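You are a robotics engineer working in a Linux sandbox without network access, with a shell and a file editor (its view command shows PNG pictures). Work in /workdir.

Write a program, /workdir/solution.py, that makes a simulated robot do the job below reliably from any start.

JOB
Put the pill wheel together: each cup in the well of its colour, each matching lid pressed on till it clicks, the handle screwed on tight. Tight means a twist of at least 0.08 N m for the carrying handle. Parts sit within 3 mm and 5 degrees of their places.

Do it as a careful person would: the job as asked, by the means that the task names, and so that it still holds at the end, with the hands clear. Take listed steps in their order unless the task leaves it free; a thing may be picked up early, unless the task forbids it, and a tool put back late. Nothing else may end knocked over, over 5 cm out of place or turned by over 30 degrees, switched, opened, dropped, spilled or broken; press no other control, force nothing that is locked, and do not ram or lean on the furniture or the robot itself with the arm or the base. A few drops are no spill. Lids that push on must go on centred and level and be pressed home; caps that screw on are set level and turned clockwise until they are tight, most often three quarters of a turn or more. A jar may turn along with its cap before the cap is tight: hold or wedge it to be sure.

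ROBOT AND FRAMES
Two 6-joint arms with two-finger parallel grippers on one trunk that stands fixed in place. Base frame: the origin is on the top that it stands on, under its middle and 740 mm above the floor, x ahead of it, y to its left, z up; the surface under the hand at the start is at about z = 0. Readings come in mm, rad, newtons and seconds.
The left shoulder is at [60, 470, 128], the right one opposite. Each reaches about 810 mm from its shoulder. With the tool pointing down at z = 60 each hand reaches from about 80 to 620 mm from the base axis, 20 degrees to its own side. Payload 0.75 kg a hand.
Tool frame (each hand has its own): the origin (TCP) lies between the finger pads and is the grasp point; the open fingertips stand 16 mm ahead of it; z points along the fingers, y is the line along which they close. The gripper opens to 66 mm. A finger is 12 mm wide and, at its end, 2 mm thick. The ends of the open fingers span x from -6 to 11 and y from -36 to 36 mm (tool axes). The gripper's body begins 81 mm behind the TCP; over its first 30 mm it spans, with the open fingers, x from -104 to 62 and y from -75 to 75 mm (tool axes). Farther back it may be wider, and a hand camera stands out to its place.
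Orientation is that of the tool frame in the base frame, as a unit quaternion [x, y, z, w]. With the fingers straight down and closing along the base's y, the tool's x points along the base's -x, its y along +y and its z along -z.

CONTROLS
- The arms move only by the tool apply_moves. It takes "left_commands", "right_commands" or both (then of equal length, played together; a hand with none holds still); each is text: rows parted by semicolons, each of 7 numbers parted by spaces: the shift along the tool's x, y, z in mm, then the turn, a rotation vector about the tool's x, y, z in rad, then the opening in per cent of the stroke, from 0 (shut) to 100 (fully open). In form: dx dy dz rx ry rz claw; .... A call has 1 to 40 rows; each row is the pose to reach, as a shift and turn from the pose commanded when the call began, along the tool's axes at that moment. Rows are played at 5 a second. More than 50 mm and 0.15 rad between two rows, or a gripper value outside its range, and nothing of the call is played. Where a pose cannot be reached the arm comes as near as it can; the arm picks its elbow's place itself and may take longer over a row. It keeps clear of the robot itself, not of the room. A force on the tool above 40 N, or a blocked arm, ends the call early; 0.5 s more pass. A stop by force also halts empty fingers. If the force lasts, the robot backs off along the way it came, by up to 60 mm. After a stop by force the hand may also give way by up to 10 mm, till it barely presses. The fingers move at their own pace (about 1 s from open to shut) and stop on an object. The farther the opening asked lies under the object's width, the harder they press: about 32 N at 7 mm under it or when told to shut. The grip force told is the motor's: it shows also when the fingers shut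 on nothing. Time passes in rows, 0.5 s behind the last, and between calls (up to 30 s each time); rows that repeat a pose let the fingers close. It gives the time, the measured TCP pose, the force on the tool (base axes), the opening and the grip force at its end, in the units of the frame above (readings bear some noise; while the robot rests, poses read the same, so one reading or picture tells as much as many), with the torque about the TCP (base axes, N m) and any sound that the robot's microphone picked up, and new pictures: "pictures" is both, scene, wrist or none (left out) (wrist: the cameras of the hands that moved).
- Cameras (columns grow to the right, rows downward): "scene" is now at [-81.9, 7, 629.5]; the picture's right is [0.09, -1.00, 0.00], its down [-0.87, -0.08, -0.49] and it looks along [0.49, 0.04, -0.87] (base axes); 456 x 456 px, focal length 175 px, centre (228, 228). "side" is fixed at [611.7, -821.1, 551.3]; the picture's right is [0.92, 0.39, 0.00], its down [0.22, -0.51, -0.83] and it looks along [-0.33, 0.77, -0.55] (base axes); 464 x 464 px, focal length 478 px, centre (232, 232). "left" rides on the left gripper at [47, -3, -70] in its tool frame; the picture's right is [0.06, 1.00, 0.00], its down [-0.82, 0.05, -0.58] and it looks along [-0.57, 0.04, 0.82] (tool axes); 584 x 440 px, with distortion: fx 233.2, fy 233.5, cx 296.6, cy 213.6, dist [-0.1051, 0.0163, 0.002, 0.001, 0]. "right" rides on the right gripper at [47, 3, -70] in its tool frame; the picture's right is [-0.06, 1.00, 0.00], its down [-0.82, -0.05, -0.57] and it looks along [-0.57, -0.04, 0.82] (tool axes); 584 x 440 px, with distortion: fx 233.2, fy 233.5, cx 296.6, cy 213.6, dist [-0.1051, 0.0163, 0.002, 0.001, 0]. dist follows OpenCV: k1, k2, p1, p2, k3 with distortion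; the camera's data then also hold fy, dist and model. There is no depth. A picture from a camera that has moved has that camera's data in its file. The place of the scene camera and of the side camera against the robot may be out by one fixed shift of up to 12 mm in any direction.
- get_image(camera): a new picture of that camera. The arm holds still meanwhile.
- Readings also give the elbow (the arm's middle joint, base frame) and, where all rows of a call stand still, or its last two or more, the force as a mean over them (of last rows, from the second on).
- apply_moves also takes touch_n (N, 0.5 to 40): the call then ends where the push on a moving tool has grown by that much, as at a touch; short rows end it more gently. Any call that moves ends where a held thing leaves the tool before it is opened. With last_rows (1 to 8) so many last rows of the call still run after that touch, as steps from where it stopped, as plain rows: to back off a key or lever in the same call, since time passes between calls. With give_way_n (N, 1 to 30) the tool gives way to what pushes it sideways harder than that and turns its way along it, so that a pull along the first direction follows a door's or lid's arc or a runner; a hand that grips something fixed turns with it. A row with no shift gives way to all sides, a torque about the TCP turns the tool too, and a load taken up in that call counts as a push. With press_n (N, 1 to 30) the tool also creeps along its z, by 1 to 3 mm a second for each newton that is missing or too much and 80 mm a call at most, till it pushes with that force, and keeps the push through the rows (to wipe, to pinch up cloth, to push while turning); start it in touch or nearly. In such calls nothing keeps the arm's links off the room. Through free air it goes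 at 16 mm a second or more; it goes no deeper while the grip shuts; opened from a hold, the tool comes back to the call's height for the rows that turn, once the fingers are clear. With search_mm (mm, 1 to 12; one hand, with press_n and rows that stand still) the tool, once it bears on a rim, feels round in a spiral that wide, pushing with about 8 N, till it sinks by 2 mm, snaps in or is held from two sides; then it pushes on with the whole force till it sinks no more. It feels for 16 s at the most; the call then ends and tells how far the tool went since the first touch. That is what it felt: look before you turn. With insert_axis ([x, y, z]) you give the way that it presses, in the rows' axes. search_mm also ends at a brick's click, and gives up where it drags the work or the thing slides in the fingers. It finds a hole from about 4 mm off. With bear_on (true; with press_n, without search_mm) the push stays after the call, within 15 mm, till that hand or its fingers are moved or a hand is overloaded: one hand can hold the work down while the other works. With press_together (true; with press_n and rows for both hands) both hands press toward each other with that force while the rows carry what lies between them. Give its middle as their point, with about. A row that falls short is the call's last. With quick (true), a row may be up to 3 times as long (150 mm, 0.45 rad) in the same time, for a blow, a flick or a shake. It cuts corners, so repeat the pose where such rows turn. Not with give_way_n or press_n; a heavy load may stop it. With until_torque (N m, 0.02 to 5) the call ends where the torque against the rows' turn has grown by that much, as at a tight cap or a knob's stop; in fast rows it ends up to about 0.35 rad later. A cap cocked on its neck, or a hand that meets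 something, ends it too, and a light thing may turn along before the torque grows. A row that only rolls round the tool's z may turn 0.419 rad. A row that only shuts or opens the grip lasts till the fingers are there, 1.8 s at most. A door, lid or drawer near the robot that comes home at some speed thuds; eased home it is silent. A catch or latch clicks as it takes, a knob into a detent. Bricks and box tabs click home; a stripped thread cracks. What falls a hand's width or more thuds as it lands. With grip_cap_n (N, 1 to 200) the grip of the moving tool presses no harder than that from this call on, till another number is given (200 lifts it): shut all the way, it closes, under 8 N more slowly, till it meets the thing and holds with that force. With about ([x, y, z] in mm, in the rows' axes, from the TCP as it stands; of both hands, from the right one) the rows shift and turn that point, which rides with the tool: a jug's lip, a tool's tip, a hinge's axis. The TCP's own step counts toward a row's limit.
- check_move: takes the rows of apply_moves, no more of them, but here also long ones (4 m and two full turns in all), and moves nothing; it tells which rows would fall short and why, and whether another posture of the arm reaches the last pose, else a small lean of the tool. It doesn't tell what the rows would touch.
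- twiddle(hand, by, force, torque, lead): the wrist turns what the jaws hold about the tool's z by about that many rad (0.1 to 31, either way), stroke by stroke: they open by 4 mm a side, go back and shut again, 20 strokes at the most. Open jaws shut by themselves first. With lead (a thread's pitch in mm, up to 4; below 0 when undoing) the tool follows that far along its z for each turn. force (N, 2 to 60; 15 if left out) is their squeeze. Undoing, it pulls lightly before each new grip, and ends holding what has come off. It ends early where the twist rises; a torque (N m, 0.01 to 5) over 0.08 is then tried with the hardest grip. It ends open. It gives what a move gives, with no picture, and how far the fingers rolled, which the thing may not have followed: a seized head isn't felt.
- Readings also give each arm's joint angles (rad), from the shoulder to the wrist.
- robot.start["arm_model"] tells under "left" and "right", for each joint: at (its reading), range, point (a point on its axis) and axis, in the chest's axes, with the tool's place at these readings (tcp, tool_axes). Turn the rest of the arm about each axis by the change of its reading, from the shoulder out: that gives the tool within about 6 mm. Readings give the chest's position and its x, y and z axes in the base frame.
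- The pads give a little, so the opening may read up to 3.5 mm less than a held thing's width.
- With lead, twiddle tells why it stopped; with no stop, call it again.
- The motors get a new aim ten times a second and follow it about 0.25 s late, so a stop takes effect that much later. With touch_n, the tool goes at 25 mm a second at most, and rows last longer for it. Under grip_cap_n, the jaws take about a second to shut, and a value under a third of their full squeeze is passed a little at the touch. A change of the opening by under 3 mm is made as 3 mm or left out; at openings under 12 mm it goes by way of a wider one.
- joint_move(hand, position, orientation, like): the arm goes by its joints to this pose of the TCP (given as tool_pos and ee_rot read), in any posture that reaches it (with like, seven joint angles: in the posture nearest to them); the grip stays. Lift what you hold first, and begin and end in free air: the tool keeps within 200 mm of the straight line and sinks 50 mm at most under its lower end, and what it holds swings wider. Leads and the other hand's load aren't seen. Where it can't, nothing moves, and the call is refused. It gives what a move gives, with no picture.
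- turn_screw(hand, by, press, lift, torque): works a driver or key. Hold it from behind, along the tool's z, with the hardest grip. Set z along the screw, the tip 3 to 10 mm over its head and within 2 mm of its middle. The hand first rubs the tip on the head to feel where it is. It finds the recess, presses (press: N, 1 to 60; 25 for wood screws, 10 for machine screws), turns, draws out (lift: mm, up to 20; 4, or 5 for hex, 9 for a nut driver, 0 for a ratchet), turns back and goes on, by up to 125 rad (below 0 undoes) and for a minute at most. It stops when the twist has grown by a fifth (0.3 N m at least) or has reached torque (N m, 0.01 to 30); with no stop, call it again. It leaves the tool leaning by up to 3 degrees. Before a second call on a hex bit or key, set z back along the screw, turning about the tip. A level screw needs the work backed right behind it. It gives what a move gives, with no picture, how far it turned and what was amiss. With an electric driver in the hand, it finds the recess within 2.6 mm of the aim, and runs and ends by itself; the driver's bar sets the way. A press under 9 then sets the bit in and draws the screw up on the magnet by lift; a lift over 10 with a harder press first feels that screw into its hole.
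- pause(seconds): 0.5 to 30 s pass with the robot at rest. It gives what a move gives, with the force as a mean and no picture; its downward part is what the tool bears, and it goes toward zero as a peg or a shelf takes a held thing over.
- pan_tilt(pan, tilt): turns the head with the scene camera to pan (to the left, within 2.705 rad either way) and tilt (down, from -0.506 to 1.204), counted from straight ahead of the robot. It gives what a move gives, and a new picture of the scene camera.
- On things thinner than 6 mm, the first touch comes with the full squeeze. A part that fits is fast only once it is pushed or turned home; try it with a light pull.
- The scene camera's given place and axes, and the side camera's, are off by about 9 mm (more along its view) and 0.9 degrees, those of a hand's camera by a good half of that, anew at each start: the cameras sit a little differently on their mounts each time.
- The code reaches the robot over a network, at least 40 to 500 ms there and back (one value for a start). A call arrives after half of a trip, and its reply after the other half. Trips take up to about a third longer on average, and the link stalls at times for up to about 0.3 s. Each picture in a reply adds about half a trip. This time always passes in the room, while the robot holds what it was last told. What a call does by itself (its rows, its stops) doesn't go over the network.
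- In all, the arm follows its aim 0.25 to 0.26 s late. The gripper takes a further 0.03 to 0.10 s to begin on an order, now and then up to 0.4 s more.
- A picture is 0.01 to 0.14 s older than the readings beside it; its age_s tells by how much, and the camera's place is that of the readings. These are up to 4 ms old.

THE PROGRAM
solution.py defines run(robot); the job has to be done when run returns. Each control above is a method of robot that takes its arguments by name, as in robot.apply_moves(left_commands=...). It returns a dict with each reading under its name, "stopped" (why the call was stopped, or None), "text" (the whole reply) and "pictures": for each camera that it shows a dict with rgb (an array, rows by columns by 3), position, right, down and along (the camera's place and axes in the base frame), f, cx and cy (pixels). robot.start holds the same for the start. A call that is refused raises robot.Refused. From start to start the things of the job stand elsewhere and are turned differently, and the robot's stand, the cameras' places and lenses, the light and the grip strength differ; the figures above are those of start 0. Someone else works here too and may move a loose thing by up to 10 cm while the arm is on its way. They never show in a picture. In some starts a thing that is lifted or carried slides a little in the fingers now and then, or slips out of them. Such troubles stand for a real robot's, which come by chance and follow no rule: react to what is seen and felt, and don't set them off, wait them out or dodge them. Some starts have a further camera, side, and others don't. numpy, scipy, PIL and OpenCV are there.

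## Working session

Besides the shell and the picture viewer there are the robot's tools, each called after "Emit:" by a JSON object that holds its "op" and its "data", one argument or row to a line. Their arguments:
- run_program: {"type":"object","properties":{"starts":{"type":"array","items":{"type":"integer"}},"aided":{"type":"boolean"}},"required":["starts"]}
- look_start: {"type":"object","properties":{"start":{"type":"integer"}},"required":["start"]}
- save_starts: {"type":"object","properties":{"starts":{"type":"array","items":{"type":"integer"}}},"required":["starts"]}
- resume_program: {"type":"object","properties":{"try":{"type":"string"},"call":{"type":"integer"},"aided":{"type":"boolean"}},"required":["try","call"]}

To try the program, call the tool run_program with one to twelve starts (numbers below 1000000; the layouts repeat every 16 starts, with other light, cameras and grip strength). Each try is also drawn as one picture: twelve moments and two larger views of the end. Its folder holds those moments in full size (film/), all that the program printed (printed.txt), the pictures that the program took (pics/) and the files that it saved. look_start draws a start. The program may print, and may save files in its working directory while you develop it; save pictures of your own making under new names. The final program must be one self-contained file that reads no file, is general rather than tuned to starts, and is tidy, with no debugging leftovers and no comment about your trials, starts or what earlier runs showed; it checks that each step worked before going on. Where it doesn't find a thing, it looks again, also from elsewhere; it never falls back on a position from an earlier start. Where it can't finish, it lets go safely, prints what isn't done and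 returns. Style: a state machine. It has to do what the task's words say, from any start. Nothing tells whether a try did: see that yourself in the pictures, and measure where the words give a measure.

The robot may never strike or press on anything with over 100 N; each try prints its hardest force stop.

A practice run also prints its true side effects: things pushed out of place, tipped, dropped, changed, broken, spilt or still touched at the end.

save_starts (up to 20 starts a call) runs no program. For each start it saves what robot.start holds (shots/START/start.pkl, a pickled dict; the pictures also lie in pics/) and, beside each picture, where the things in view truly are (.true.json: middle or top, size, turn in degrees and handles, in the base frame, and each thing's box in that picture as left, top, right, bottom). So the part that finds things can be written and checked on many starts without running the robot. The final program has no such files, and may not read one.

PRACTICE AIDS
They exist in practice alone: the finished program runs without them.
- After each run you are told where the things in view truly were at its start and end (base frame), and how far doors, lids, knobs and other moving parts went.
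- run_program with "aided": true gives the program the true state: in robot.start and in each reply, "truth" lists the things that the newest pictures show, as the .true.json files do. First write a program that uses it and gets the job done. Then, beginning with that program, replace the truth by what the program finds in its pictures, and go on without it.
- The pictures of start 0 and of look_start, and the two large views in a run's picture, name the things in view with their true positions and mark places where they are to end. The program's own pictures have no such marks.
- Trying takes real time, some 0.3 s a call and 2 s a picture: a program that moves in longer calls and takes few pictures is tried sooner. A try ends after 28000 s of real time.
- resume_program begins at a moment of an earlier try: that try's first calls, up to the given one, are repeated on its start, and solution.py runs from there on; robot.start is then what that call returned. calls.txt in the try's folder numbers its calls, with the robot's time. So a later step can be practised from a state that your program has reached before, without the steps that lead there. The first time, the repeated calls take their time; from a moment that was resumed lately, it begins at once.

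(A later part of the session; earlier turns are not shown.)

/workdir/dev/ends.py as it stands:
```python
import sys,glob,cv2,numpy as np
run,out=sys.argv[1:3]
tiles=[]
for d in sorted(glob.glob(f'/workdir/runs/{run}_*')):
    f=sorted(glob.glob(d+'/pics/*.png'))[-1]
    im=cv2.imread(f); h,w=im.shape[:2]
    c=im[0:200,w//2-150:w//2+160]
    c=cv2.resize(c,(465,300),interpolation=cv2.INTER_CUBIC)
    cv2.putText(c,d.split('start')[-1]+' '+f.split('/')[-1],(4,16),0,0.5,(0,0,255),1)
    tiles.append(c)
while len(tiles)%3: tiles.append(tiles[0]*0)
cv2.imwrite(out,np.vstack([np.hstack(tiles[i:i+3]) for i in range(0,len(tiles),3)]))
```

View /tmp/ends043.png

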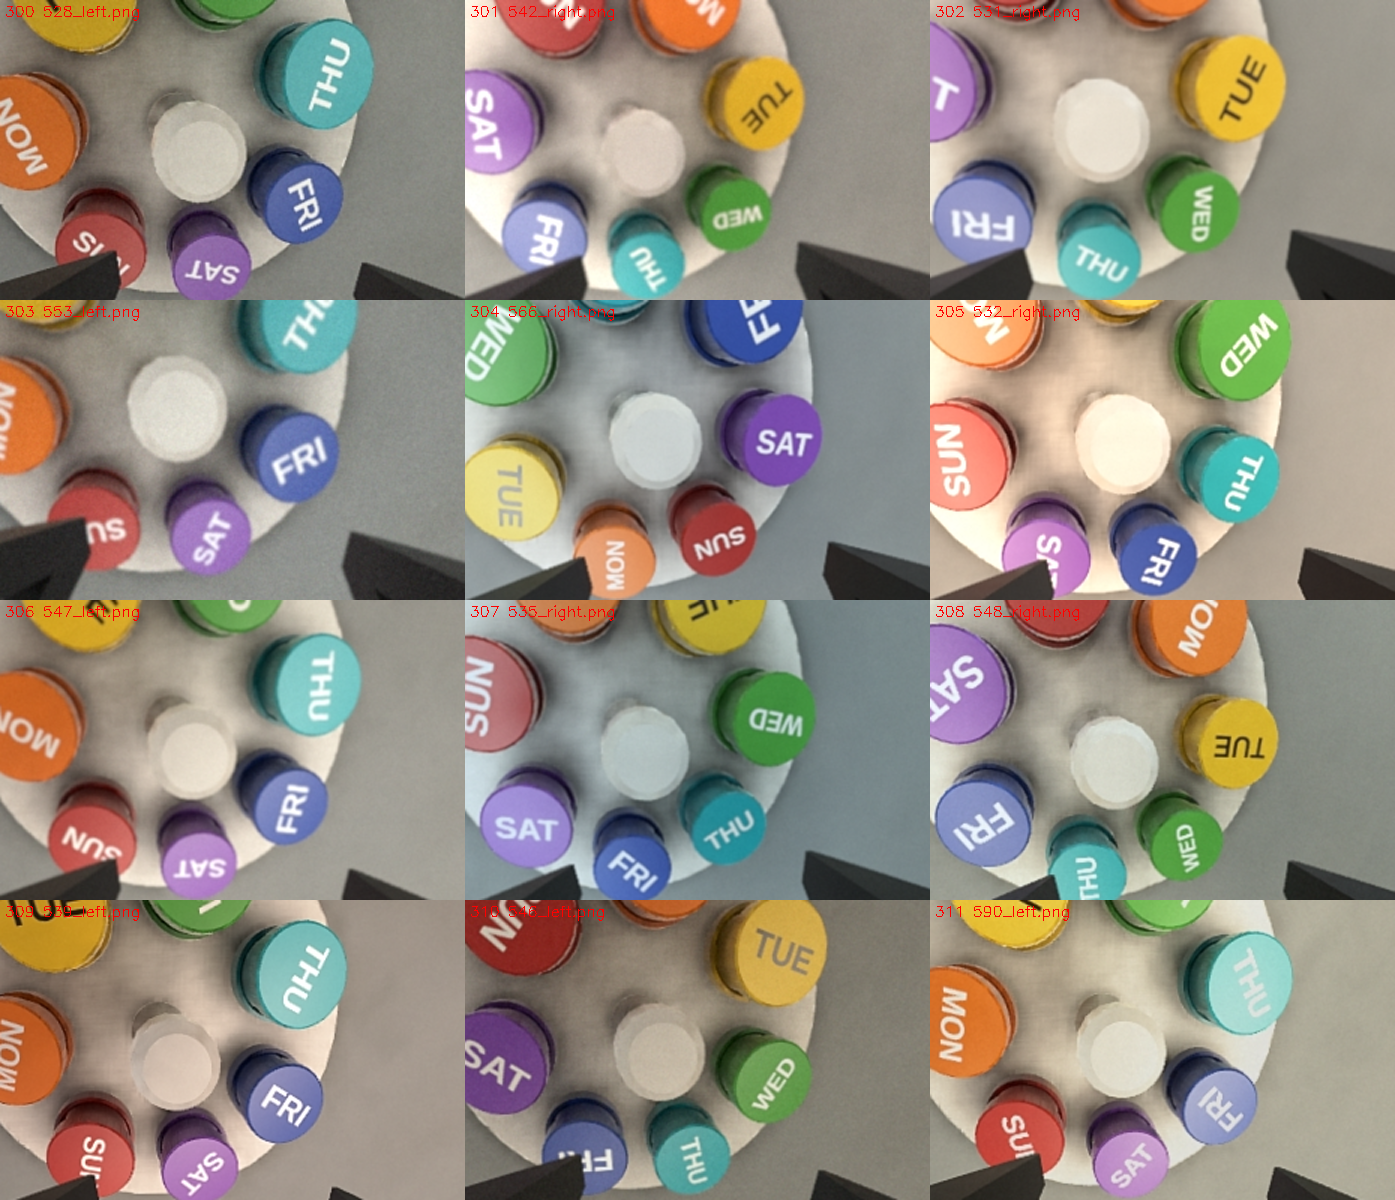

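Emit:
{"op": "run_program", "data": {
  "starts": [312,313,314,315,5316,15317,25318,135319,245320,555321,765322,975323]
}}

```text
start 312: the program ran to its end; ended at 1097 s after 510 calls; force stops 0; side effects: none; picture: runs/044_start312/film.png
truly, at the start (base frame, mm): pill wheel middle [410.0, 39.0, 11.0], turned -178.0 degrees; pill cup middle [508.0, 350.0, 20.0], turned -62.0 degrees; pill cup middle [217.0, -85.0, 20.0], turned 98.0 degrees; pill cup middle [248.0, 287.0, 20.0], turned -63.0 degrees; pill cup middle [241.0, 395.0, 20.0], turned -164.0 degrees; pill cup middle [141.0, 184.0, 20.0], turned -177.0 degrees; pill cup middle [417.0, 318.0, 20.0], turned 49.0 degrees; pill cup middle [335.0, 406.0, 20.0], turned -28.0 degrees; pill cup lid middle [446.0, -382.0, 7.0], turned 49.0 degrees; pill cup lid middle [335.0, -274.0, 7.0], turned 41.0 degrees; pill cup lid middle [464.0, -313.0, 7.0], turned -180.0 degrees; pill cup lid middle [121.0, -333.0, 7.0], turned -58.0 degrees; pill cup lid middle [315.0, -387.0, 7.0], turned -160.0 degrees; pill cup lid middle [507.0, -144.0, 7.0], turned 76.0 degrees; pill cup lid middle [257.0, -9.0, 7.0], turned -101.0 degrees; carrying handle middle [82.0, -109.0, 16.0], turned 131.0 degrees
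truly, at the end (base frame, mm): pill wheel middle [400.0, 52.0, 11.0], turned 177.0 degrees; pill cup middle [404.0, 118.0, 29.0], turned -94.0 degrees; pill cup middle [454.0, 91.0, 29.0], turned 138.0 degrees; pill cup middle [463.0, 34.0, 29.0], turned 81.0 degrees; pill cup middle [425.0, -8.0, 29.0], turned 54.0 degrees; pill cup middle [369.0, -5.0, 29.0], turned 178.0 degrees; pill cup middle [335.0, 41.0, 29.0], turned 16.0 degrees; pill cup middle [351.0, 96.0, 29.0], turned -143.0 degrees; pill cup lid middle [404.0, 118.0, 47.0], turned -165.0 degrees; pill cup lid middle [454.0, 91.0, 47.0], turned -142.0 degrees; pill cup lid middle [463.0, 34.0, 47.0], turned -48.0 degrees; pill cup lid middle [425.0, -8.0, 47.0], turned 74.0 degrees; pill cup lid middle [369.0, -5.0, 47.0], turned -120.0 degrees; pill cup lid middle [335.0, 41.0, 47.0], turned -169.0 degrees; pill cup lid middle [351.0, 96.0, 47.0], turned -150.0 degrees; carrying handle middle [400.0, 52.0, 49.0], turned 100.0 degrees
The pill wheel is put together.

start 313: the program ran to its end; ended at 1046 s after 490 calls; force stops 0; side effects: none; picture: runs/044_start313/film.png
truly, at the start (base frame, mm): pill wheel middle [262.0, -33.0, 11.0], turned -89.0 degrees; pill cup middle [117.0, 125.0, 20.0], turned -68.0 degrees; pill cup middle [410.0, -89.0, 20.0], turned 145.0 degrees; pill cup middle [30.0, 160.0, 20.0], turned 142.0 degrees; pill cup middle [431.0, 219.0, 20.0], turned 15.0 degrees; pill cup middle [261.0, 184.0, 20.0], turned 140.0 degrees; pill cup middle [414.0, 28.0, 20.0], turned -154.0 degrees; pill cup middle [226.0, 404.0, 20.0], turned 157.0 degrees; pill cup lid middle [446.0, -290.0, 7.0], turned 152.0 degrees; pill cup lid middle [452.0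, -401.0, 7.0], turned -53.0 degrees; pill cup lid middle [261.0, -433.0, 7.0], turned 59.0 degrees; pill cup lid middle [142.0, -288.0, 7.0], turned -141.0 degrees; pill cup lid middle [247.0, -339.0, 7.0], turned 72.0 degrees; pill cup lid middle [414.0, -168.0, 7.0], turned -99.0 degrees; pill cup lid middle [85.0, -184.0, 7.0], turned -74.0 degrees; carrying handle middle [227.0, -222.0, 16.0], turned -176.0 degrees
truly, at the end (base frame, mm): pill wheel middle [262.0, -33.0, 11.0], turned -89.0 degrees; pill cup middle [196.0, -34.0, 29.0], turned -66.0 degrees; pill cup middle [220.0, 17.0, 29.0], turned 160.0 degrees; pill cup middle [275.0, 32.0, 29.0], turned -161.0 degrees; pill cup middle [321.0, -3.0, 29.0], turned -22.0 degrees; pill cup middle [322.0, -60.0, 29.0], turned -102.0 degrees; pill cup middle [278.0, -97.0, 29.0], turned -145.0 degrees; pill cup middle [222.0, -86.0, 29.0], turned -68.0 degrees; pill cup lid middle [196.0, -34.0, 47.0], turned -71.0 degrees; pill cup lid middle [220.0, 17.0, 47.0], turned -20.0 degrees; pill cup lid middle [275.0, 32.0, 47.0], turned -120.0 degrees; pill cup lid middle [321.0, -3.0, 47.0], turned -155.0 degrees; pill cup lid middle [322.0, -60.0, 47.0], turned 73.0 degrees; pill cup lid middle [278.0, -97.0, 47.0], turned -127.0 degrees; pill cup lid middle [222.0, -86.0, 47.0], turned -163.0 degrees; carrying handle middle [262.0, -33.0, 49.0], turned 30.0 degrees
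The pill wheel is put together.

start 314: the program ran to its end; ended at 1164 s after 529 calls; force stops 0; side effects: none; picture: runs/044_start314/film.png
truly, at the start (base frame, mm): pill wheel middle [249.0, -30.0, 11.0], turned -97.0 degrees; pill cup middle [154.0, 138.0, 20.0], turned -42.0 degrees; pill cup middle [432.0, -95.0, 20.0], turned -179.0 degrees; pill cup middle [298.0, 195.0, 20.0], turned 151.0 degrees; pill cup middle [340.0, 306.0, 20.0], turned 128.0 degrees; pill cup middle [153.0, 332.0, 20.0], turned 117.0 degrees; pill cup middle [90.0, 15.0, 20.0], turned 139.0 degrees; pill cup middle [419.0, 107.0, 20.0], turned -158.0 degrees; pill cup lid middle [209.0, -310.0, 7.0], turned -56.0 degrees; pill cup lid middle [420.0, -385.0, 7.0], turned 94.0 degrees; pill cup lid middle [309.0, -484.0, 7.0], turned -90.0 degrees; pill cup lid middle [247.0, -218.0, 7.0], turned 22.0 degrees; pill cup lid middle [436.0, -190.0, 7.0], turned -32.0 degrees; pill cup lid middle [446.0, 30.0, 7.0], turned 135.0 degrees; pill cup lid middle [207.0, -428.0, 7.0], turned -155.0 degrees; carrying handle middle [365.0, -291.0, 16.0], turned -128.0 degrees
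truly, at the end (base frame, mm): pill wheel middle [249.0, -33.0, 11.0], turned -98.0 degrees; pill cup middle [184.0, -24.0, 29.0], turned -56.0 degrees; pill cup middle [215.0, 24.0, 29.0], turned -157.0 degrees; pill cup middle [272.0, 29.0, 29.0], turned 87.0 degrees; pill cup middle [311.0, -12.0, 29.0], turned 134.0 degrees; pill cup middle [304.0, -69.0, 29.0], turned -106.0 degrees; pill cup middle [255.0, -98.0, 29.0], turned 130.0 degrees; pill cup middle [202.0, -79.0, 29.0], turned -176.0 degrees; pill cup lid middle [184.0, -24.0, 47.0], turned 11.0 degrees; pill cup lid middle [215.0, 24.0, 47.0], turned 116.0 degrees; pill cup lid middle [272.0, 29.0, 47.0], turned -114.0 degrees; pill cup lid middle [311.0, -12.0, 47.0], turned -32.0 degrees; pill cup lid middle [304.0, -69.0, 47.0], turned 94.0 degrees; pill cup lid middle [255.0, -98.0, 47.0], turned 126.0 degrees; pill cup lid middle [202.0, -79.0, 47.0], turned -56.0 degrees; carrying handle middle [249.0, -33.0, 49.0], turned 48.0 degrees
Interrupted in insert: stopped in row 1 (left hand): the held thing left the tool; the commanded pose is now the measured one
The pill wheel is put together.

start 315: the program ran to its end; ended at 987 s after 479 calls; force stops 0; side effects: none; picture: runs/044_start315/film.png
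truly, at the start (base frame, mm): pill wheel middle [228.0, -22.0, 11.0], turned -96.0 degrees; pill cup middle [440.0, 27.0, 20.0], turned -58.0 degrees; pill cup middle [300.0, 326.0, 20.0], turned 76.0 degrees; pill cup middle [65.0, 282.0, 20.0], turned -124.0 degrees; pill cup middle [171.0, 160.0, 20.0], turned -78.0 degrees; pill cup middle [238.0, 391.0, 20.0], turned -58.0 degrees; pill cup middle [497.0, 114.0, 20.0], turned -70.0 degrees; pill cup middle [336.0, 224.0, 20.0], turned -26.0 degrees; pill cup lid middle [510.0, -286.0, 7.0], turned -180.0 degrees; pill cup lid middle [331.0, -259.0, 7.0], turned 3.0 degrees; pill cup lid middle [272.0, -413.0, 7.0], turned -2.0 degrees; pill cup lid middle [209.0, -209.0, 7.0], turned 6.0 degrees; pill cup lid middle [152.0, -312.0, 7.0], turned 147.0 degrees; pill cup lid middle [564.0, -372.0, 7.0], turned -38.0 degrees; pill cup lid middle [358.0, -359.0, 7.0], turned 13.0 degrees; carrying handle middle [446.0, -106.0, 16.0], turned -27.0 degrees
truly, at the end (base frame, mm): pill wheel middle [228.0, -21.0, 11.0], turned -96.0 degrees; pill cup middle [163.0, -13.0, 29.0], turned -97.0 degrees; pill cup middle [193.0, 35.0, 29.0], turned 9.0 degrees; pill cup middle [250.0, 41.0, 29.0], turned -52.0 degrees; pill cup middle [290.0, 1.0, 29.0], turned -71.0 degrees; pill cup middle [285.0, -55.0, 29.0], turned -110.0 degrees; pill cup middle [237.0, -86.0, 29.0], turned -153.0 degrees; pill cup middle [182.0, -68.0, 29.0], turned -2.0 degrees; pill cup lid middle [163.0, -13.0, 47.0], turned -55.0 degrees; pill cup lid middle [193.0, 35.0, 47.0], turned 11.0 degrees; pill cup lid middle [250.0, 41.0, 47.0], turned -33.0 degrees; pill cup lid middle [290.0, 1.0, 47.0], turned -51.0 degrees; pill cup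 lid middle [285.0, -55.0, 47.0], turned -176.0 degrees; pill cup lid middle [237.0, -86.0, 47.0], turned 15.0 degrees; pill cup lid middle [182.0, -68.0, 47.0], turned 157.0 degrees; carrying handle middle [228.0, -21.0, 49.0], turned 65.0 degrees
The pill wheel is put together.

start 5316: the program ran to its end; ended at 1223 s after 520 calls; force stops 0; side effects: none; picture: runs/044_start5316/film.png
truly, at the start (base frame, mm): pill wheel middle [257.0, -35.0, 11.0], turned -95.0 degrees; pill cup middle [279.0, 291.0, 20.0], turned -116.0 degrees; pill cup middle [493.0, 199.0, 20.0], turned 176.0 degrees; pill cup middle [418.0, 9.0, 20.0], turned 107.0 degrees; pill cup middle [116.0, 256.0, 20.0], turned 7.0 degrees; pill cup middle [236.0, 193.0, 20.0], turned 151.0 degrees; pill cup middle [200.0, 119.0, 20.0], turned -107.0 degrees; pill cup middle [362.0, 125.0, 20.0], turned 27.0 degrees; pill cup lid middle [222.0, -233.0, 7.0], turned 154.0 degrees; pill cup lid middle [54.0, -176.0, 7.0], turned -172.0 degrees; pill cup lid middle [308.0, -258.0, 7.0], turned -68.0 degrees; pill cup lid middle [240.0, -433.0, 7.0], turned 47.0 degrees; pill cup lid middle [423.0, -93.0, 7.0], turned 167.0 degrees; pill cup lid middle [450.0, -321.0, 7.0], turned -36.0 degrees; pill cup lid middle [237.0, -346.0, 7.0], turned 170.0 degrees; carrying handle middle [430.0, -238.0, 16.0], turned 166.0 degrees
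truly, at the end (base frame, mm): pill wheel middle [256.0, -32.0, 11.0], turned -96.0 degrees; pill cup middle [190.0, -25.0, 29.0], turned -156.0 degrees; pill cup middle [221.0, 24.0, 29.0], turned 123.0 degrees; pill cup middle [277.0, 30.0, 29.0], turned 131.0 degrees; pill cup middle [318.0, -9.0, 29.0], turned -3.0 degrees; pill cup middle [312.0, -67.0, 29.0], turned -81.0 degrees; pill cup middle [264.0, -98.0, 29.0], turned -116.0 degrees; pill cup middle [210.0, -79.0, 29.0], turned 4.0 degrees; pill cup lid middle [190.0, -25.0, 47.0], turned -123.0 degrees; pill cup lid middle [221.0, 24.0, 47.0], turned 140.0 degrees; pill cup lid middle [277.0, 30.0, 47.0], turned -115.0 degrees; pill cup lid middle [318.0, -9.0, 47.0], turned 176.0 degrees; pill cup lid middle [312.0, -67.0, 47.0], turned 160.0 degrees; pill cup lid middle [264.0, -98.0, 47.0], turned -12.0 degrees; pill cup lid middle [210.0, -79.0, 47.0], turned -91.0 degrees; carrying handle middle [256.0, -32.0, 49.0], turned 66.0 degrees
The pill wheel is put together.

start 15317: the program ran to its end; ended at 1023 s after 485 calls; force stops 0; side effects: none; picture: runs/044_start15317/film.png
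truly, at the start (base frame, mm): pill wheel middle [254.0, 91.0, 11.0], turned -91.0 degrees; pill cup middle [356.0, 549.0, 20.0], turned -135.0 degrees; pill cup middle [454.0, 271.0, 20.0], turned -118.0 degrees; pill cup middle [272.0, 392.0, 20.0], turned 116.0 degrees; pill cup middle [386.0, 277.0, 20.0], turned -62.0 degrees; pill cup middle [219.0, 273.0, 20.0], turned 76.0 degrees; pill cup middle [218.0, 565.0, 20.0], turned 0.0 degrees; pill cup middle [393.0, 374.0, 20.0], turned 65.0 degrees; pill cup lid middle [192.0, -115.0, 7.0], turned -176.0 degrees; pill cup lid middle [344.0, -228.0, 7.0], turned 45.0 degrees; pill cup lid middle [168.0, -210.0, 7.0], turned 93.0 degrees; pill cup lid middle [319.0, -113.0, 7.0], turned 21.0 degrees; pill cup lid middle [266.0, -313.0, 7.0], turned 1.0 degrees; pill cup lid middle [388.0, -73.0, 7.0], turned -96.0 degrees; pill cup lid middle [489.0, -136.0, 7.0], turned 127.0 degrees; carrying handle middle [68.0, -234.0, 16.0], turned -66.0 degrees
truly, at the end (base frame, mm): pill wheel middle [254.0, 94.0, 11.0], turned -90.0 degrees; pill cup middle [188.0, 93.0, 29.0], turned 135.0 degrees; pill cup middle [212.0, 146.0, 29.0], turned 167.0 degrees; pill cup middle [267.0, 158.0, 29.0], turned 113.0 degrees; pill cup middle [313.0, 123.0, 29.0], turned -89.0 degrees; pill cup middle [313.0, 66.0, 29.0], turned 62.0 degrees; pill cup middle [269.0, 30.0, 29.0], turned -136.0 degrees; pill cup middle [213.0, 42.0, 29.0], turned 66.0 degrees; pill cup lid middle [188.0, 93.0, 47.0], turned -158.0 degrees; pill cup lid middle [212.0, 146.0, 47.0], turned -16.0 degrees; pill cup lid middle [267.0, 158.0, 47.0], turned -44.0 degrees; pill cup lid middle [313.0, 123.0, 47.0], turned 39.0 degrees; pill cup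 lid middle [313.0, 66.0, 47.0], turned -163.0 degrees; pill cup lid middle [269.0, 30.0, 47.0], turned -81.0 degrees; pill cup lid middle [213.0, 42.0, 47.0], turned 163.0 degrees; carrying handle middle [254.0, 94.0, 49.0], turned 158.0 degrees
The pill wheel is put together.

start 25318: the program ran to its end; ended at 1249 s after 500 calls; force stops 0; side effects: none; picture: runs/044_start25318/film.png
truly, at the start (base frame, mm): pill wheel middle [266.0, 94.0, 11.0], turned 174.0 degrees; pill cup middle [426.0, 146.0, 20.0], turned 108.0 degrees; pill cup middle [198.0, 552.0, 20.0], turned -21.0 degrees; pill cup middle [351.0, 314.0, 20.0], turned 161.0 degrees; pill cup middle [104.0, 232.0, 20.0], turned -25.0 degrees; pill cup middle [545.0, 350.0, 20.0], turned -88.0 degrees; pill cup middle [423.0, 249.0, 20.0], turned 44.0 degrees; pill cup middle [174.0, 372.0, 20.0], turned -134.0 degrees; pill cup lid middle [249.0, -205.0, 7.0], turned 31.0 degrees; pill cup lid middle [132.0, -233.0, 7.0], turned 112.0 degrees; pill cup lid middle [339.0, -276.0, 7.0], turned 61.0 degrees; pill cup lid middle [456.0, -42.0, 7.0], turned 12.0 degrees; pill cup lid middle [370.0, -142.0, 7.0], turned -76.0 degrees; pill cup lid middle [460.0, 45.0, 7.0], turned 147.0 degrees; pill cup lid middle [239.0, -132.0, 7.0], turned -37.0 degrees; carrying handle middle [456.0, -173.0, 16.0], turned 94.0 degrees
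truly, at the end (base frame, mm): pill wheel middle [266.0, 98.0, 11.0], turned 174.0 degrees; pill cup middle [273.0, 164.0, 29.0], turned 96.0 degrees; pill cup middle [322.0, 134.0, 29.0], turned -105.0 degrees; pill cup middle [329.0, 77.0, 29.0], turned 140.0 degrees; pill cup middle [288.0, 36.0, 29.0], turned -48.0 degrees; pill cup middle [232.0, 42.0, 29.0], turned -124.0 degrees; pill cup middle [201.0, 90.0, 29.0], turned -9.0 degrees; pill cup middle [219.0, 143.0, 29.0], turned 160.0 degrees; pill cup lid middle [273.0, 164.0, 47.0], turned 174.0 degrees; pill cup lid middle [322.0, 134.0, 47.0], turned -75.0 degrees; pill cup lid middle [329.0, 77.0, 47.0], turned -65.0 degrees; pill cup lid middle [288.0, 36.0, 47.0], turned -8.0 degrees; pill cup lid middle [232.0, 42.0, 47.0], turned -112.0 degrees; pill cup lid middle [201.0, 90.0, 47.0], turned 127.0 degrees; pill cup lid middle [219.0, 143.0, 47.0], turned -104.0 degrees; carrying handle middle [266.0, 98.0, 49.0], turned -176.0 degrees
The pill wheel is put together.

start 135319: the program ran to its end; ended at 1168 s after 508 calls; force stops 0; side effects: none; picture: runs/044_start135319/film.png
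truly, at the start (base frame, mm): pill wheel middle [238.0, 64.0, 11.0], turned -101.0 degrees; pill cup middle [72.0, 275.0, 20.0], turned 169.0 degrees; pill cup middle [318.0, 243.0, 20.0], turned 134.0 degrees; pill cup middle [327.0, 350.0, 20.0], turned 128.0 degrees; pill cup middle [195.0, 231.0, 20.0], turned 27.0 degrees; pill cup middle [458.0, 107.0, 20.0], turned 1.0 degrees; pill cup middle [486.0, 256.0, 20.0], turned -115.0 degrees; pill cup middle [316.0, 418.0, 20.0], turned -1.0 degrees; pill cup lid middle [579.0, -303.0, 7.0], turned 159.0 degrees; pill cup lid middle [398.0, -306.0, 7.0], turned -3.0 degrees; pill cup lid middle [428.0, -3.0, 7.0], turned 139.0 degrees; pill cup lid middle [192.0, -129.0, 7.0], turned 57.0 degrees; pill cup lid middle [274.0, -114.0, 7.0], turned -119.0 degrees; pill cup lid middle [422.0, -138.0, 7.0], turned 109.0 degrees; pill cup lid middle [84.0, -261.0, 7.0], turned -89.0 degrees; carrying handle middle [487.0, -247.0, 16.0], turned -131.0 degrees
truly, at the end (base frame, mm): pill wheel middle [237.0, 65.0, 11.0], turned -100.0 degrees; pill cup middle [171.0, 77.0, 29.0], turned 174.0 degrees; pill cup middle [205.0, 123.0, 29.0], turned 79.0 degrees; pill cup middle [263.0, 126.0, 29.0], turned 132.0 degrees; pill cup middle [300.0, 82.0, 29.0], turned 22.0 degrees; pill cup middle [290.0, 27.0, 29.0], turned -43.0 degrees; pill cup middle [240.0, 0.0, 29.0], turned -111.0 degrees; pill cup middle [188.0, 22.0, 29.0], turned -91.0 degrees; pill cup lid middle [171.0, 77.0, 47.0], turned -135.0 degrees; pill cup lid middle [205.0, 123.0, 47.0], turned -163.0 degrees; pill cup lid middle [263.0, 126.0, 47.0], turned 169.0 degrees; pill cup lid middle [300.0, 82.0, 47.0], turned 78.0 degrees; pill cup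 lid middle [290.0, 27.0, 47.0], turned -112.0 degrees; pill cup lid middle [240.0, 0.0, 47.0], turned 84.0 degrees; pill cup lid middle [188.0, 22.0, 47.0], turned -8.0 degrees; carrying handle middle [237.0, 65.0, 49.0], turned 143.0 degrees
The pill wheel is put together.

start 245320: the program ran to its end; ended at 1110 s after 517 calls; force stops 0; side effects: none; picture: runs/044_start245320/film.png
truly, at the start (base frame, mm): pill wheel middle [410.0, 39.0, 11.0], turned -178.0 degrees; pill cup middle [508.0, 350.0, 20.0], turned -62.0 degrees; pill cup middle [217.0, -85.0, 20.0], turned 98.0 degrees; pill cup middle [248.0, 287.0, 20.0], turned -63.0 degrees; pill cup middle [241.0, 395.0, 20.0], turned -164.0 degrees; pill cup middle [141.0, 184.0, 20.0], turned -177.0 degrees; pill cup middle [417.0, 318.0, 20.0], turned 49.0 degrees; pill cup middle [335.0, 405.0, 20.0], turned -28.0 degrees; pill cup lid middle [446.0, -382.0, 7.0], turned 49.0 degrees; pill cup lid middle [335.0, -274.0, 7.0], turned 41.0 degrees; pill cup lid middle [464.0, -314.0, 7.0], turned -180.0 degrees; pill cup lid middle [121.0, -333.0, 7.0], turned -58.0 degrees; pill cup lid middle [315.0, -387.0, 7.0], turned -160.0 degrees; pill cup lid middle [507.0, -144.0, 7.0], turned 76.0 degrees; pill cup lid middle [257.0, -10.0, 7.0], turned -101.0 degrees; carrying handle middle [82.0, -109.0, 16.0], turned 131.0 degrees
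truly, at the end (base frame, mm): pill wheel middle [399.0, 47.0, 11.0], turned 179.0 degrees; pill cup middle [401.0, 114.0, 29.0], turned -93.0 degrees; pill cup middle [452.0, 88.0, 29.0], turned 127.0 degrees; pill cup middle [462.0, 31.0, 29.0], turned 85.0 degrees; pill cup middle [426.0, -13.0, 29.0], turned 60.0 degrees; pill cup middle [369.0, -11.0, 29.0], turned 180.0 degrees; pill cup middle [335.0, 34.0, 29.0], turned 11.0 degrees; pill cup middle [348.0, 89.0, 29.0], turned -137.0 degrees; pill cup lid middle [401.0, 114.0, 47.0], turned -162.0 degrees; pill cup lid middle [452.0, 88.0, 47.0], turned -141.0 degrees; pill cup lid middle [462.0, 31.0, 47.0], turned -45.0 degrees; pill cup lid middle [426.0, -13.0, 47.0], turned 90.0 degrees; pill cup lid middle [369.0, -11.0, 47.0], turned 49.0 degrees; pill cup lid middle [335.0, 34.0, 47.0], turned 165.0 degrees; pill cup lid middle [348.0, 89.0, 47.0], turned -148.0 degrees; carrying handle middle [399.0, 47.0, 49.0], turned 103.0 degrees
The pill wheel is put together.

start 555321: the program ran to its end; ended at 1080 s after 486 calls; force stops 0; side effects: none; picture: runs/044_start555321/film.png
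truly, at the start (base frame, mm): pill wheel middle [262.0, -33.0, 11.0], turned -89.0 degrees; pill cup middle [117.0, 125.0, 20.0], turned -68.0 degrees; pill cup middle [410.0, -90.0, 20.0], turned 145.0 degrees; pill cup middle [30.0, 160.0, 20.0], turned 142.0 degrees; pill cup middle [431.0, 218.0, 20.0], turned 15.0 degrees; pill cup middle [261.0, 184.0, 20.0], turned 140.0 degrees; pill cup middle [414.0, 28.0, 20.0], turned -154.0 degrees; pill cup middle [226.0, 404.0, 20.0], turned 157.0 degrees; pill cup lid middle [446.0, -290.0, 7.0], turned 152.0 degrees; pill cup lid middle [452.0, -401.0, 7.0], turned -53.0 degrees; pill cup lid middle [261.0, -433.0, 7.0], turned 59.0 degrees; pill cup lid middle [142.0, -288.0, 7.0], turned -141.0 degrees; pill cup lid middle [247.0, -339.0, 7.0], turned 72.0 degrees; pill cup lid middle [414.0, -168.0, 7.0], turned -99.0 degrees; pill cup lid middle [85.0, -184.0, 7.0], turned -74.0 degrees; carrying handle middle [227.0, -222.0, 16.0], turned -176.0 degrees
truly, at the end (base frame, mm): pill wheel middle [261.0, -35.0, 11.0], turned -89.0 degrees; pill cup middle [194.0, -36.0, 29.0], turned -67.0 degrees; pill cup middle [275.0, 30.0, 29.0], turned -161.0 degrees; pill cup middle [320.0, -6.0, 29.0], turned -13.0 degrees; pill cup middle [321.0, -62.0, 29.0], turned -101.0 degrees; pill cup middle [277.0, -100.0, 29.0], turned -152.0 degrees; pill cup middle [222.0, -88.0, 29.0], turned -55.0 degrees; pill cup lid middle [194.0, -36.0, 47.0], turned -71.0 degrees; pill cup lid middle [219.0, 16.0, 47.0], turned -21.0 degrees; pill cup lid middle [275.0, 30.0, 47.0], turned -121.0 degrees; pill cup lid middle [320.0, -6.0, 47.0], turned -172.0 degrees; pill cup lid middle [321.0, -62.0, 47.0], turned 71.0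 degrees; pill cup lid middle [277.0, -100.0, 47.0], turned -126.0 degrees; pill cup lid middle [222.0, -88.0, 47.0], turned -164.0 degrees; carrying handle middle [261.0, -35.0, 49.0], turned 29.0 degrees; calcium bottle middle [670.0, -520.0, 43.0], turned -78.0 degrees
The pill wheel is put together.

start 765322: the program ran to its end; ended at 1037 s after 459 calls; force stops 0; side effects: none; picture: runs/044_start765322/film.png
truly, at the start (base frame, mm): pill wheel middle [249.0, -30.0, 11.0], turned -97.0 degrees; pill cup middle [154.0, 138.0, 20.0], turned -42.0 degrees; pill cup middle [432.0, -95.0, 20.0], turned -179.0 degrees; pill cup middle [298.0, 195.0, 20.0], turned 151.0 degrees; pill cup middle [340.0, 306.0, 20.0], turned 128.0 degrees; pill cup middle [153.0, 332.0, 20.0], turned 117.0 degrees; pill cup middle [90.0, 15.0, 20.0], turned 139.0 degrees; pill cup middle [419.0, 107.0, 20.0], turned -158.0 degrees; pill cup lid middle [209.0, -310.0, 7.0], turned -56.0 degrees; pill cup lid middle [420.0, -385.0, 7.0], turned 94.0 degrees; pill cup lid middle [309.0, -484.0, 7.0], turned -90.0 degrees; pill cup lid middle [247.0, -218.0, 7.0], turned 22.0 degrees; pill cup lid middle [436.0, -190.0, 7.0], turned -32.0 degrees; pill cup lid middle [446.0, 30.0, 7.0], turned 135.0 degrees; pill cup lid middle [207.0, -428.0, 7.0], turned -155.0 degrees; carrying handle middle [365.0, -291.0, 16.0], turned -128.0 degrees
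truly, at the end (base frame, mm): pill wheel middle [249.0, -31.0, 11.0], turned -98.0 degrees; pill cup middle [184.0, -22.0, 29.0], turned -51.0 degrees; pill cup middle [216.0, 26.0, 29.0], turned -157.0 degrees; pill cup middle [273.0, 31.0, 29.0], turned 159.0 degrees; pill cup middle [313.0, -10.0, 29.0], turned 88.0 degrees; pill cup middle [305.0, -69.0, 29.0], turned -125.0 degrees; pill cup middle [255.0, -96.0, 29.0], turned 134.0 degrees; pill cup middle [202.0, -76.0, 29.0], turned -165.0 degrees; pill cup lid middle [184.0, -22.0, 47.0], turned 28.0 degrees; pill cup lid middle [216.0, 26.0, 47.0], turned 134.0 degrees; pill cup lid middle [273.0, 31.0, 47.0], turned -107.0 degrees; pill cup lid middle [313.0, -10.0, 47.0], turned 134.0 degrees; pill cup lid middle [305.0, -69.0, 47.0], turned -42.0 degrees; pill cup lid middle [255.0, -96.0, 47.0], turned 99.0 degrees; pill cup lid middle [202.0, -76.0, 47.0], turned -58.0 degrees; carrying handle middle [249.0, -31.0, 49.0], turned 48.0 degrees
The pill wheel is put together.

start 975323: the program ran to its end; ended at 988 s after 481 calls; force stops 0; side effects: none; picture: runs/044_start975323/film.png
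truly, at the start (base frame, mm): pill wheel middle [228.0, -22.0, 11.0], turned -96.0 degrees; pill cup middle [440.0, 26.0, 20.0], turned -58.0 degrees; pill cup middle [300.0, 326.0, 20.0], turned 76.0 degrees; pill cup middle [65.0, 282.0, 20.0], turned -124.0 degrees; pill cup middle [171.0, 160.0, 20.0], turned -78.0 degrees; pill cup middle [238.0, 391.0, 20.0], turned -58.0 degrees; pill cup middle [497.0, 114.0, 20.0], turned -70.0 degrees; pill cup middle [336.0, 224.0, 20.0], turned -26.0 degrees; pill cup lid middle [510.0, -287.0, 7.0], turned -180.0 degrees; pill cup lid middle [331.0, -259.0, 7.0], turned 3.0 degrees; pill cup lid middle [272.0, -413.0, 7.0], turned -2.0 degrees; pill cup lid middle [209.0, -209.0, 7.0], turned 6.0 degrees; pill cup lid middle [152.0, -312.0, 7.0], turned 147.0 degrees; pill cup lid middle [564.0, -372.0, 7.0], turned -38.0 degrees; pill cup lid middle [358.0, -359.0, 7.0], turned 13.0 degrees; carrying handle middle [446.0, -106.0, 16.0], turned -27.0 degrees
truly, at the end (base frame, mm): pill wheel middle [228.0, -23.0, 11.0], turned -97.0 degrees; pill cup middle [162.0, -16.0, 29.0], turned -101.0 degrees; pill cup middle [192.0, 33.0, 29.0], turned 9.0 degrees; pill cup middle [249.0, 39.0, 29.0], turned -63.0 degrees; pill cup middle [291.0, -1.0, 29.0], turned -71.0 degrees; pill cup middle [284.0, -58.0, 29.0], turned -99.0 degrees; pill cup middle [235.0, -88.0, 29.0], turned -152.0 degrees; pill cup middle [181.0, -69.0, 29.0], turned 0.0 degrees; pill cup lid middle [162.0, -16.0, 47.0], turned -21.0 degrees; pill cup lid middle [192.0, 33.0, 47.0], turned 12.0 degrees; pill cup lid middle [249.0, 39.0, 47.0], turned -38.0 degrees; pill cup lid middle [291.0, -1.0, 47.0], turned -31.0 degrees; pill cup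 lid middle [284.0, -58.0, 47.0], turned -175.0 degrees; pill cup lid middle [235.0, -88.0, 47.0], turned 15.0 degrees; pill cup lid middle [181.0, -69.0, 47.0], turned 157.0 degrees; carrying handle middle [228.0, -23.0, 49.0], turned 50.0 degrees
The pill wheel is put together.
```

```bash
cd /workdir && python3 dev/ends.py 044 /tmp/ends044.png; python3 - <<'E'
import glob,cv2,numpy as np
fs=sorted(glob.glob('/workdir/runs/044_start555321/pics/*.png'))[-3:]
cv2.imwrite('/tmp/a.png',np.vstack([cv2.resize(cv2.imread(f)[:220],None,fx=1.8,fy=1.8,interpolation=cv2.INTER_CUBIC) for f in fs]))
E
grep -n "pan_tilt\|joint_move" runs/044_start314/calls.txt; ls runs/044_start314/pics | grep scene.png
```

```text
1:1 2.2 s joint_move
2:2 3.8 s joint_move
3:3 5.0 s pan_tilt
12:12 52.2 s pan_tilt
13:13 53.6 s pan_tilt
68:68 164.7 s joint_move
70:70 171.4 s pan_tilt
73:73 179.7 s pan_tilt
76:76 188.3 s pan_tilt
525:525 1144.5 s joint_move
000_scene.png
003_scene.png
018_scene.png
019_scene.png
092_scene.png
095_scene.png
098_scene.png
```

View /tmp/ends044.png

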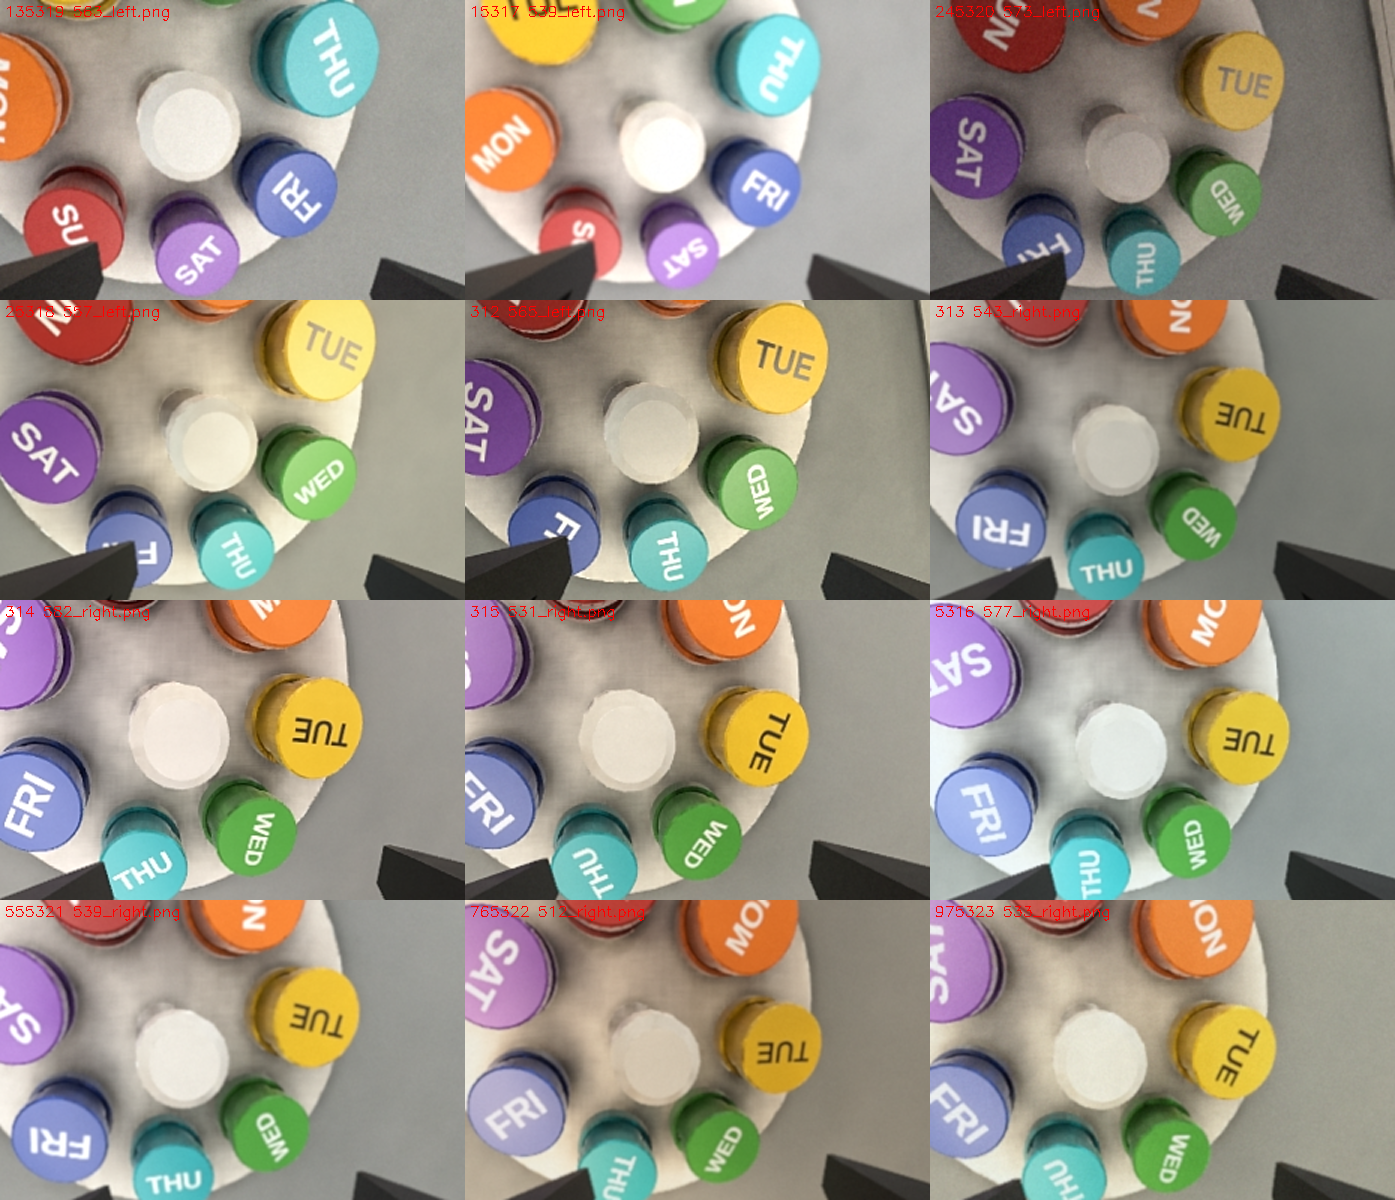

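View /tmp/a.png

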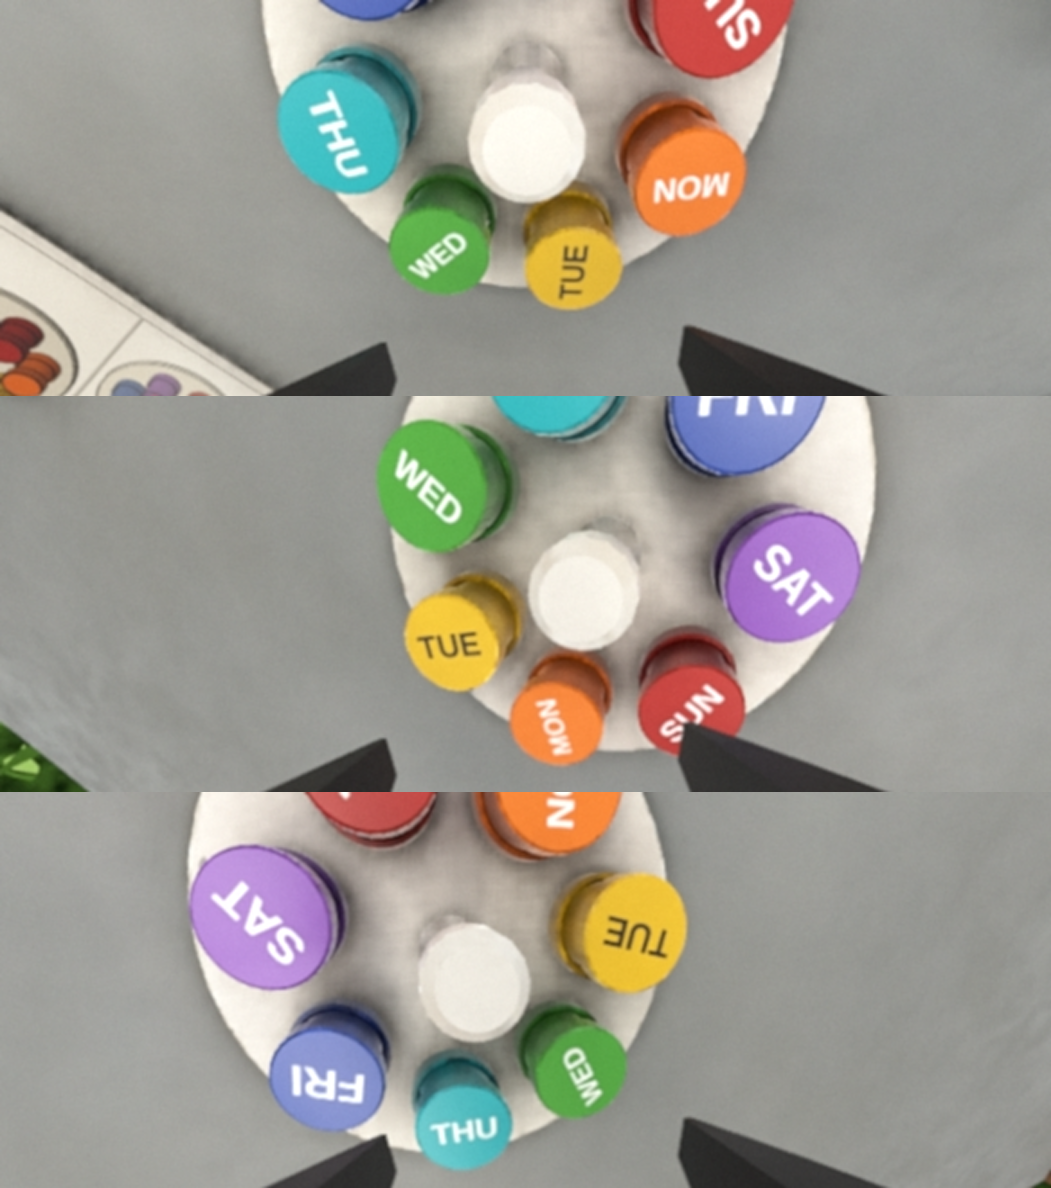

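```bash
cd /workdir && python3 - <<'E'
import glob,cv2,numpy as np,os
fs=[f for f in sorted(glob.glob('/workdir/runs/044_start314/pics/*.png')) if 82<=int(os.path.basename(f)[:3])<=135][:20]
t=[]
for f in fs:
    im=cv2.resize(cv2.imread(f),(380,286)); cv2.putText(im,os.path.basename(f),(4,16),0,0.55,(0,0,255),1); t.append(im)
while len(t)%4:t.append(t[0]*0)
cv2.imwrite('/tmp/a.png',np.vstack([np.hstack(t[i:i+4]) for i in range(0,len(t),4)]))
E
```

```text
(no output)
```

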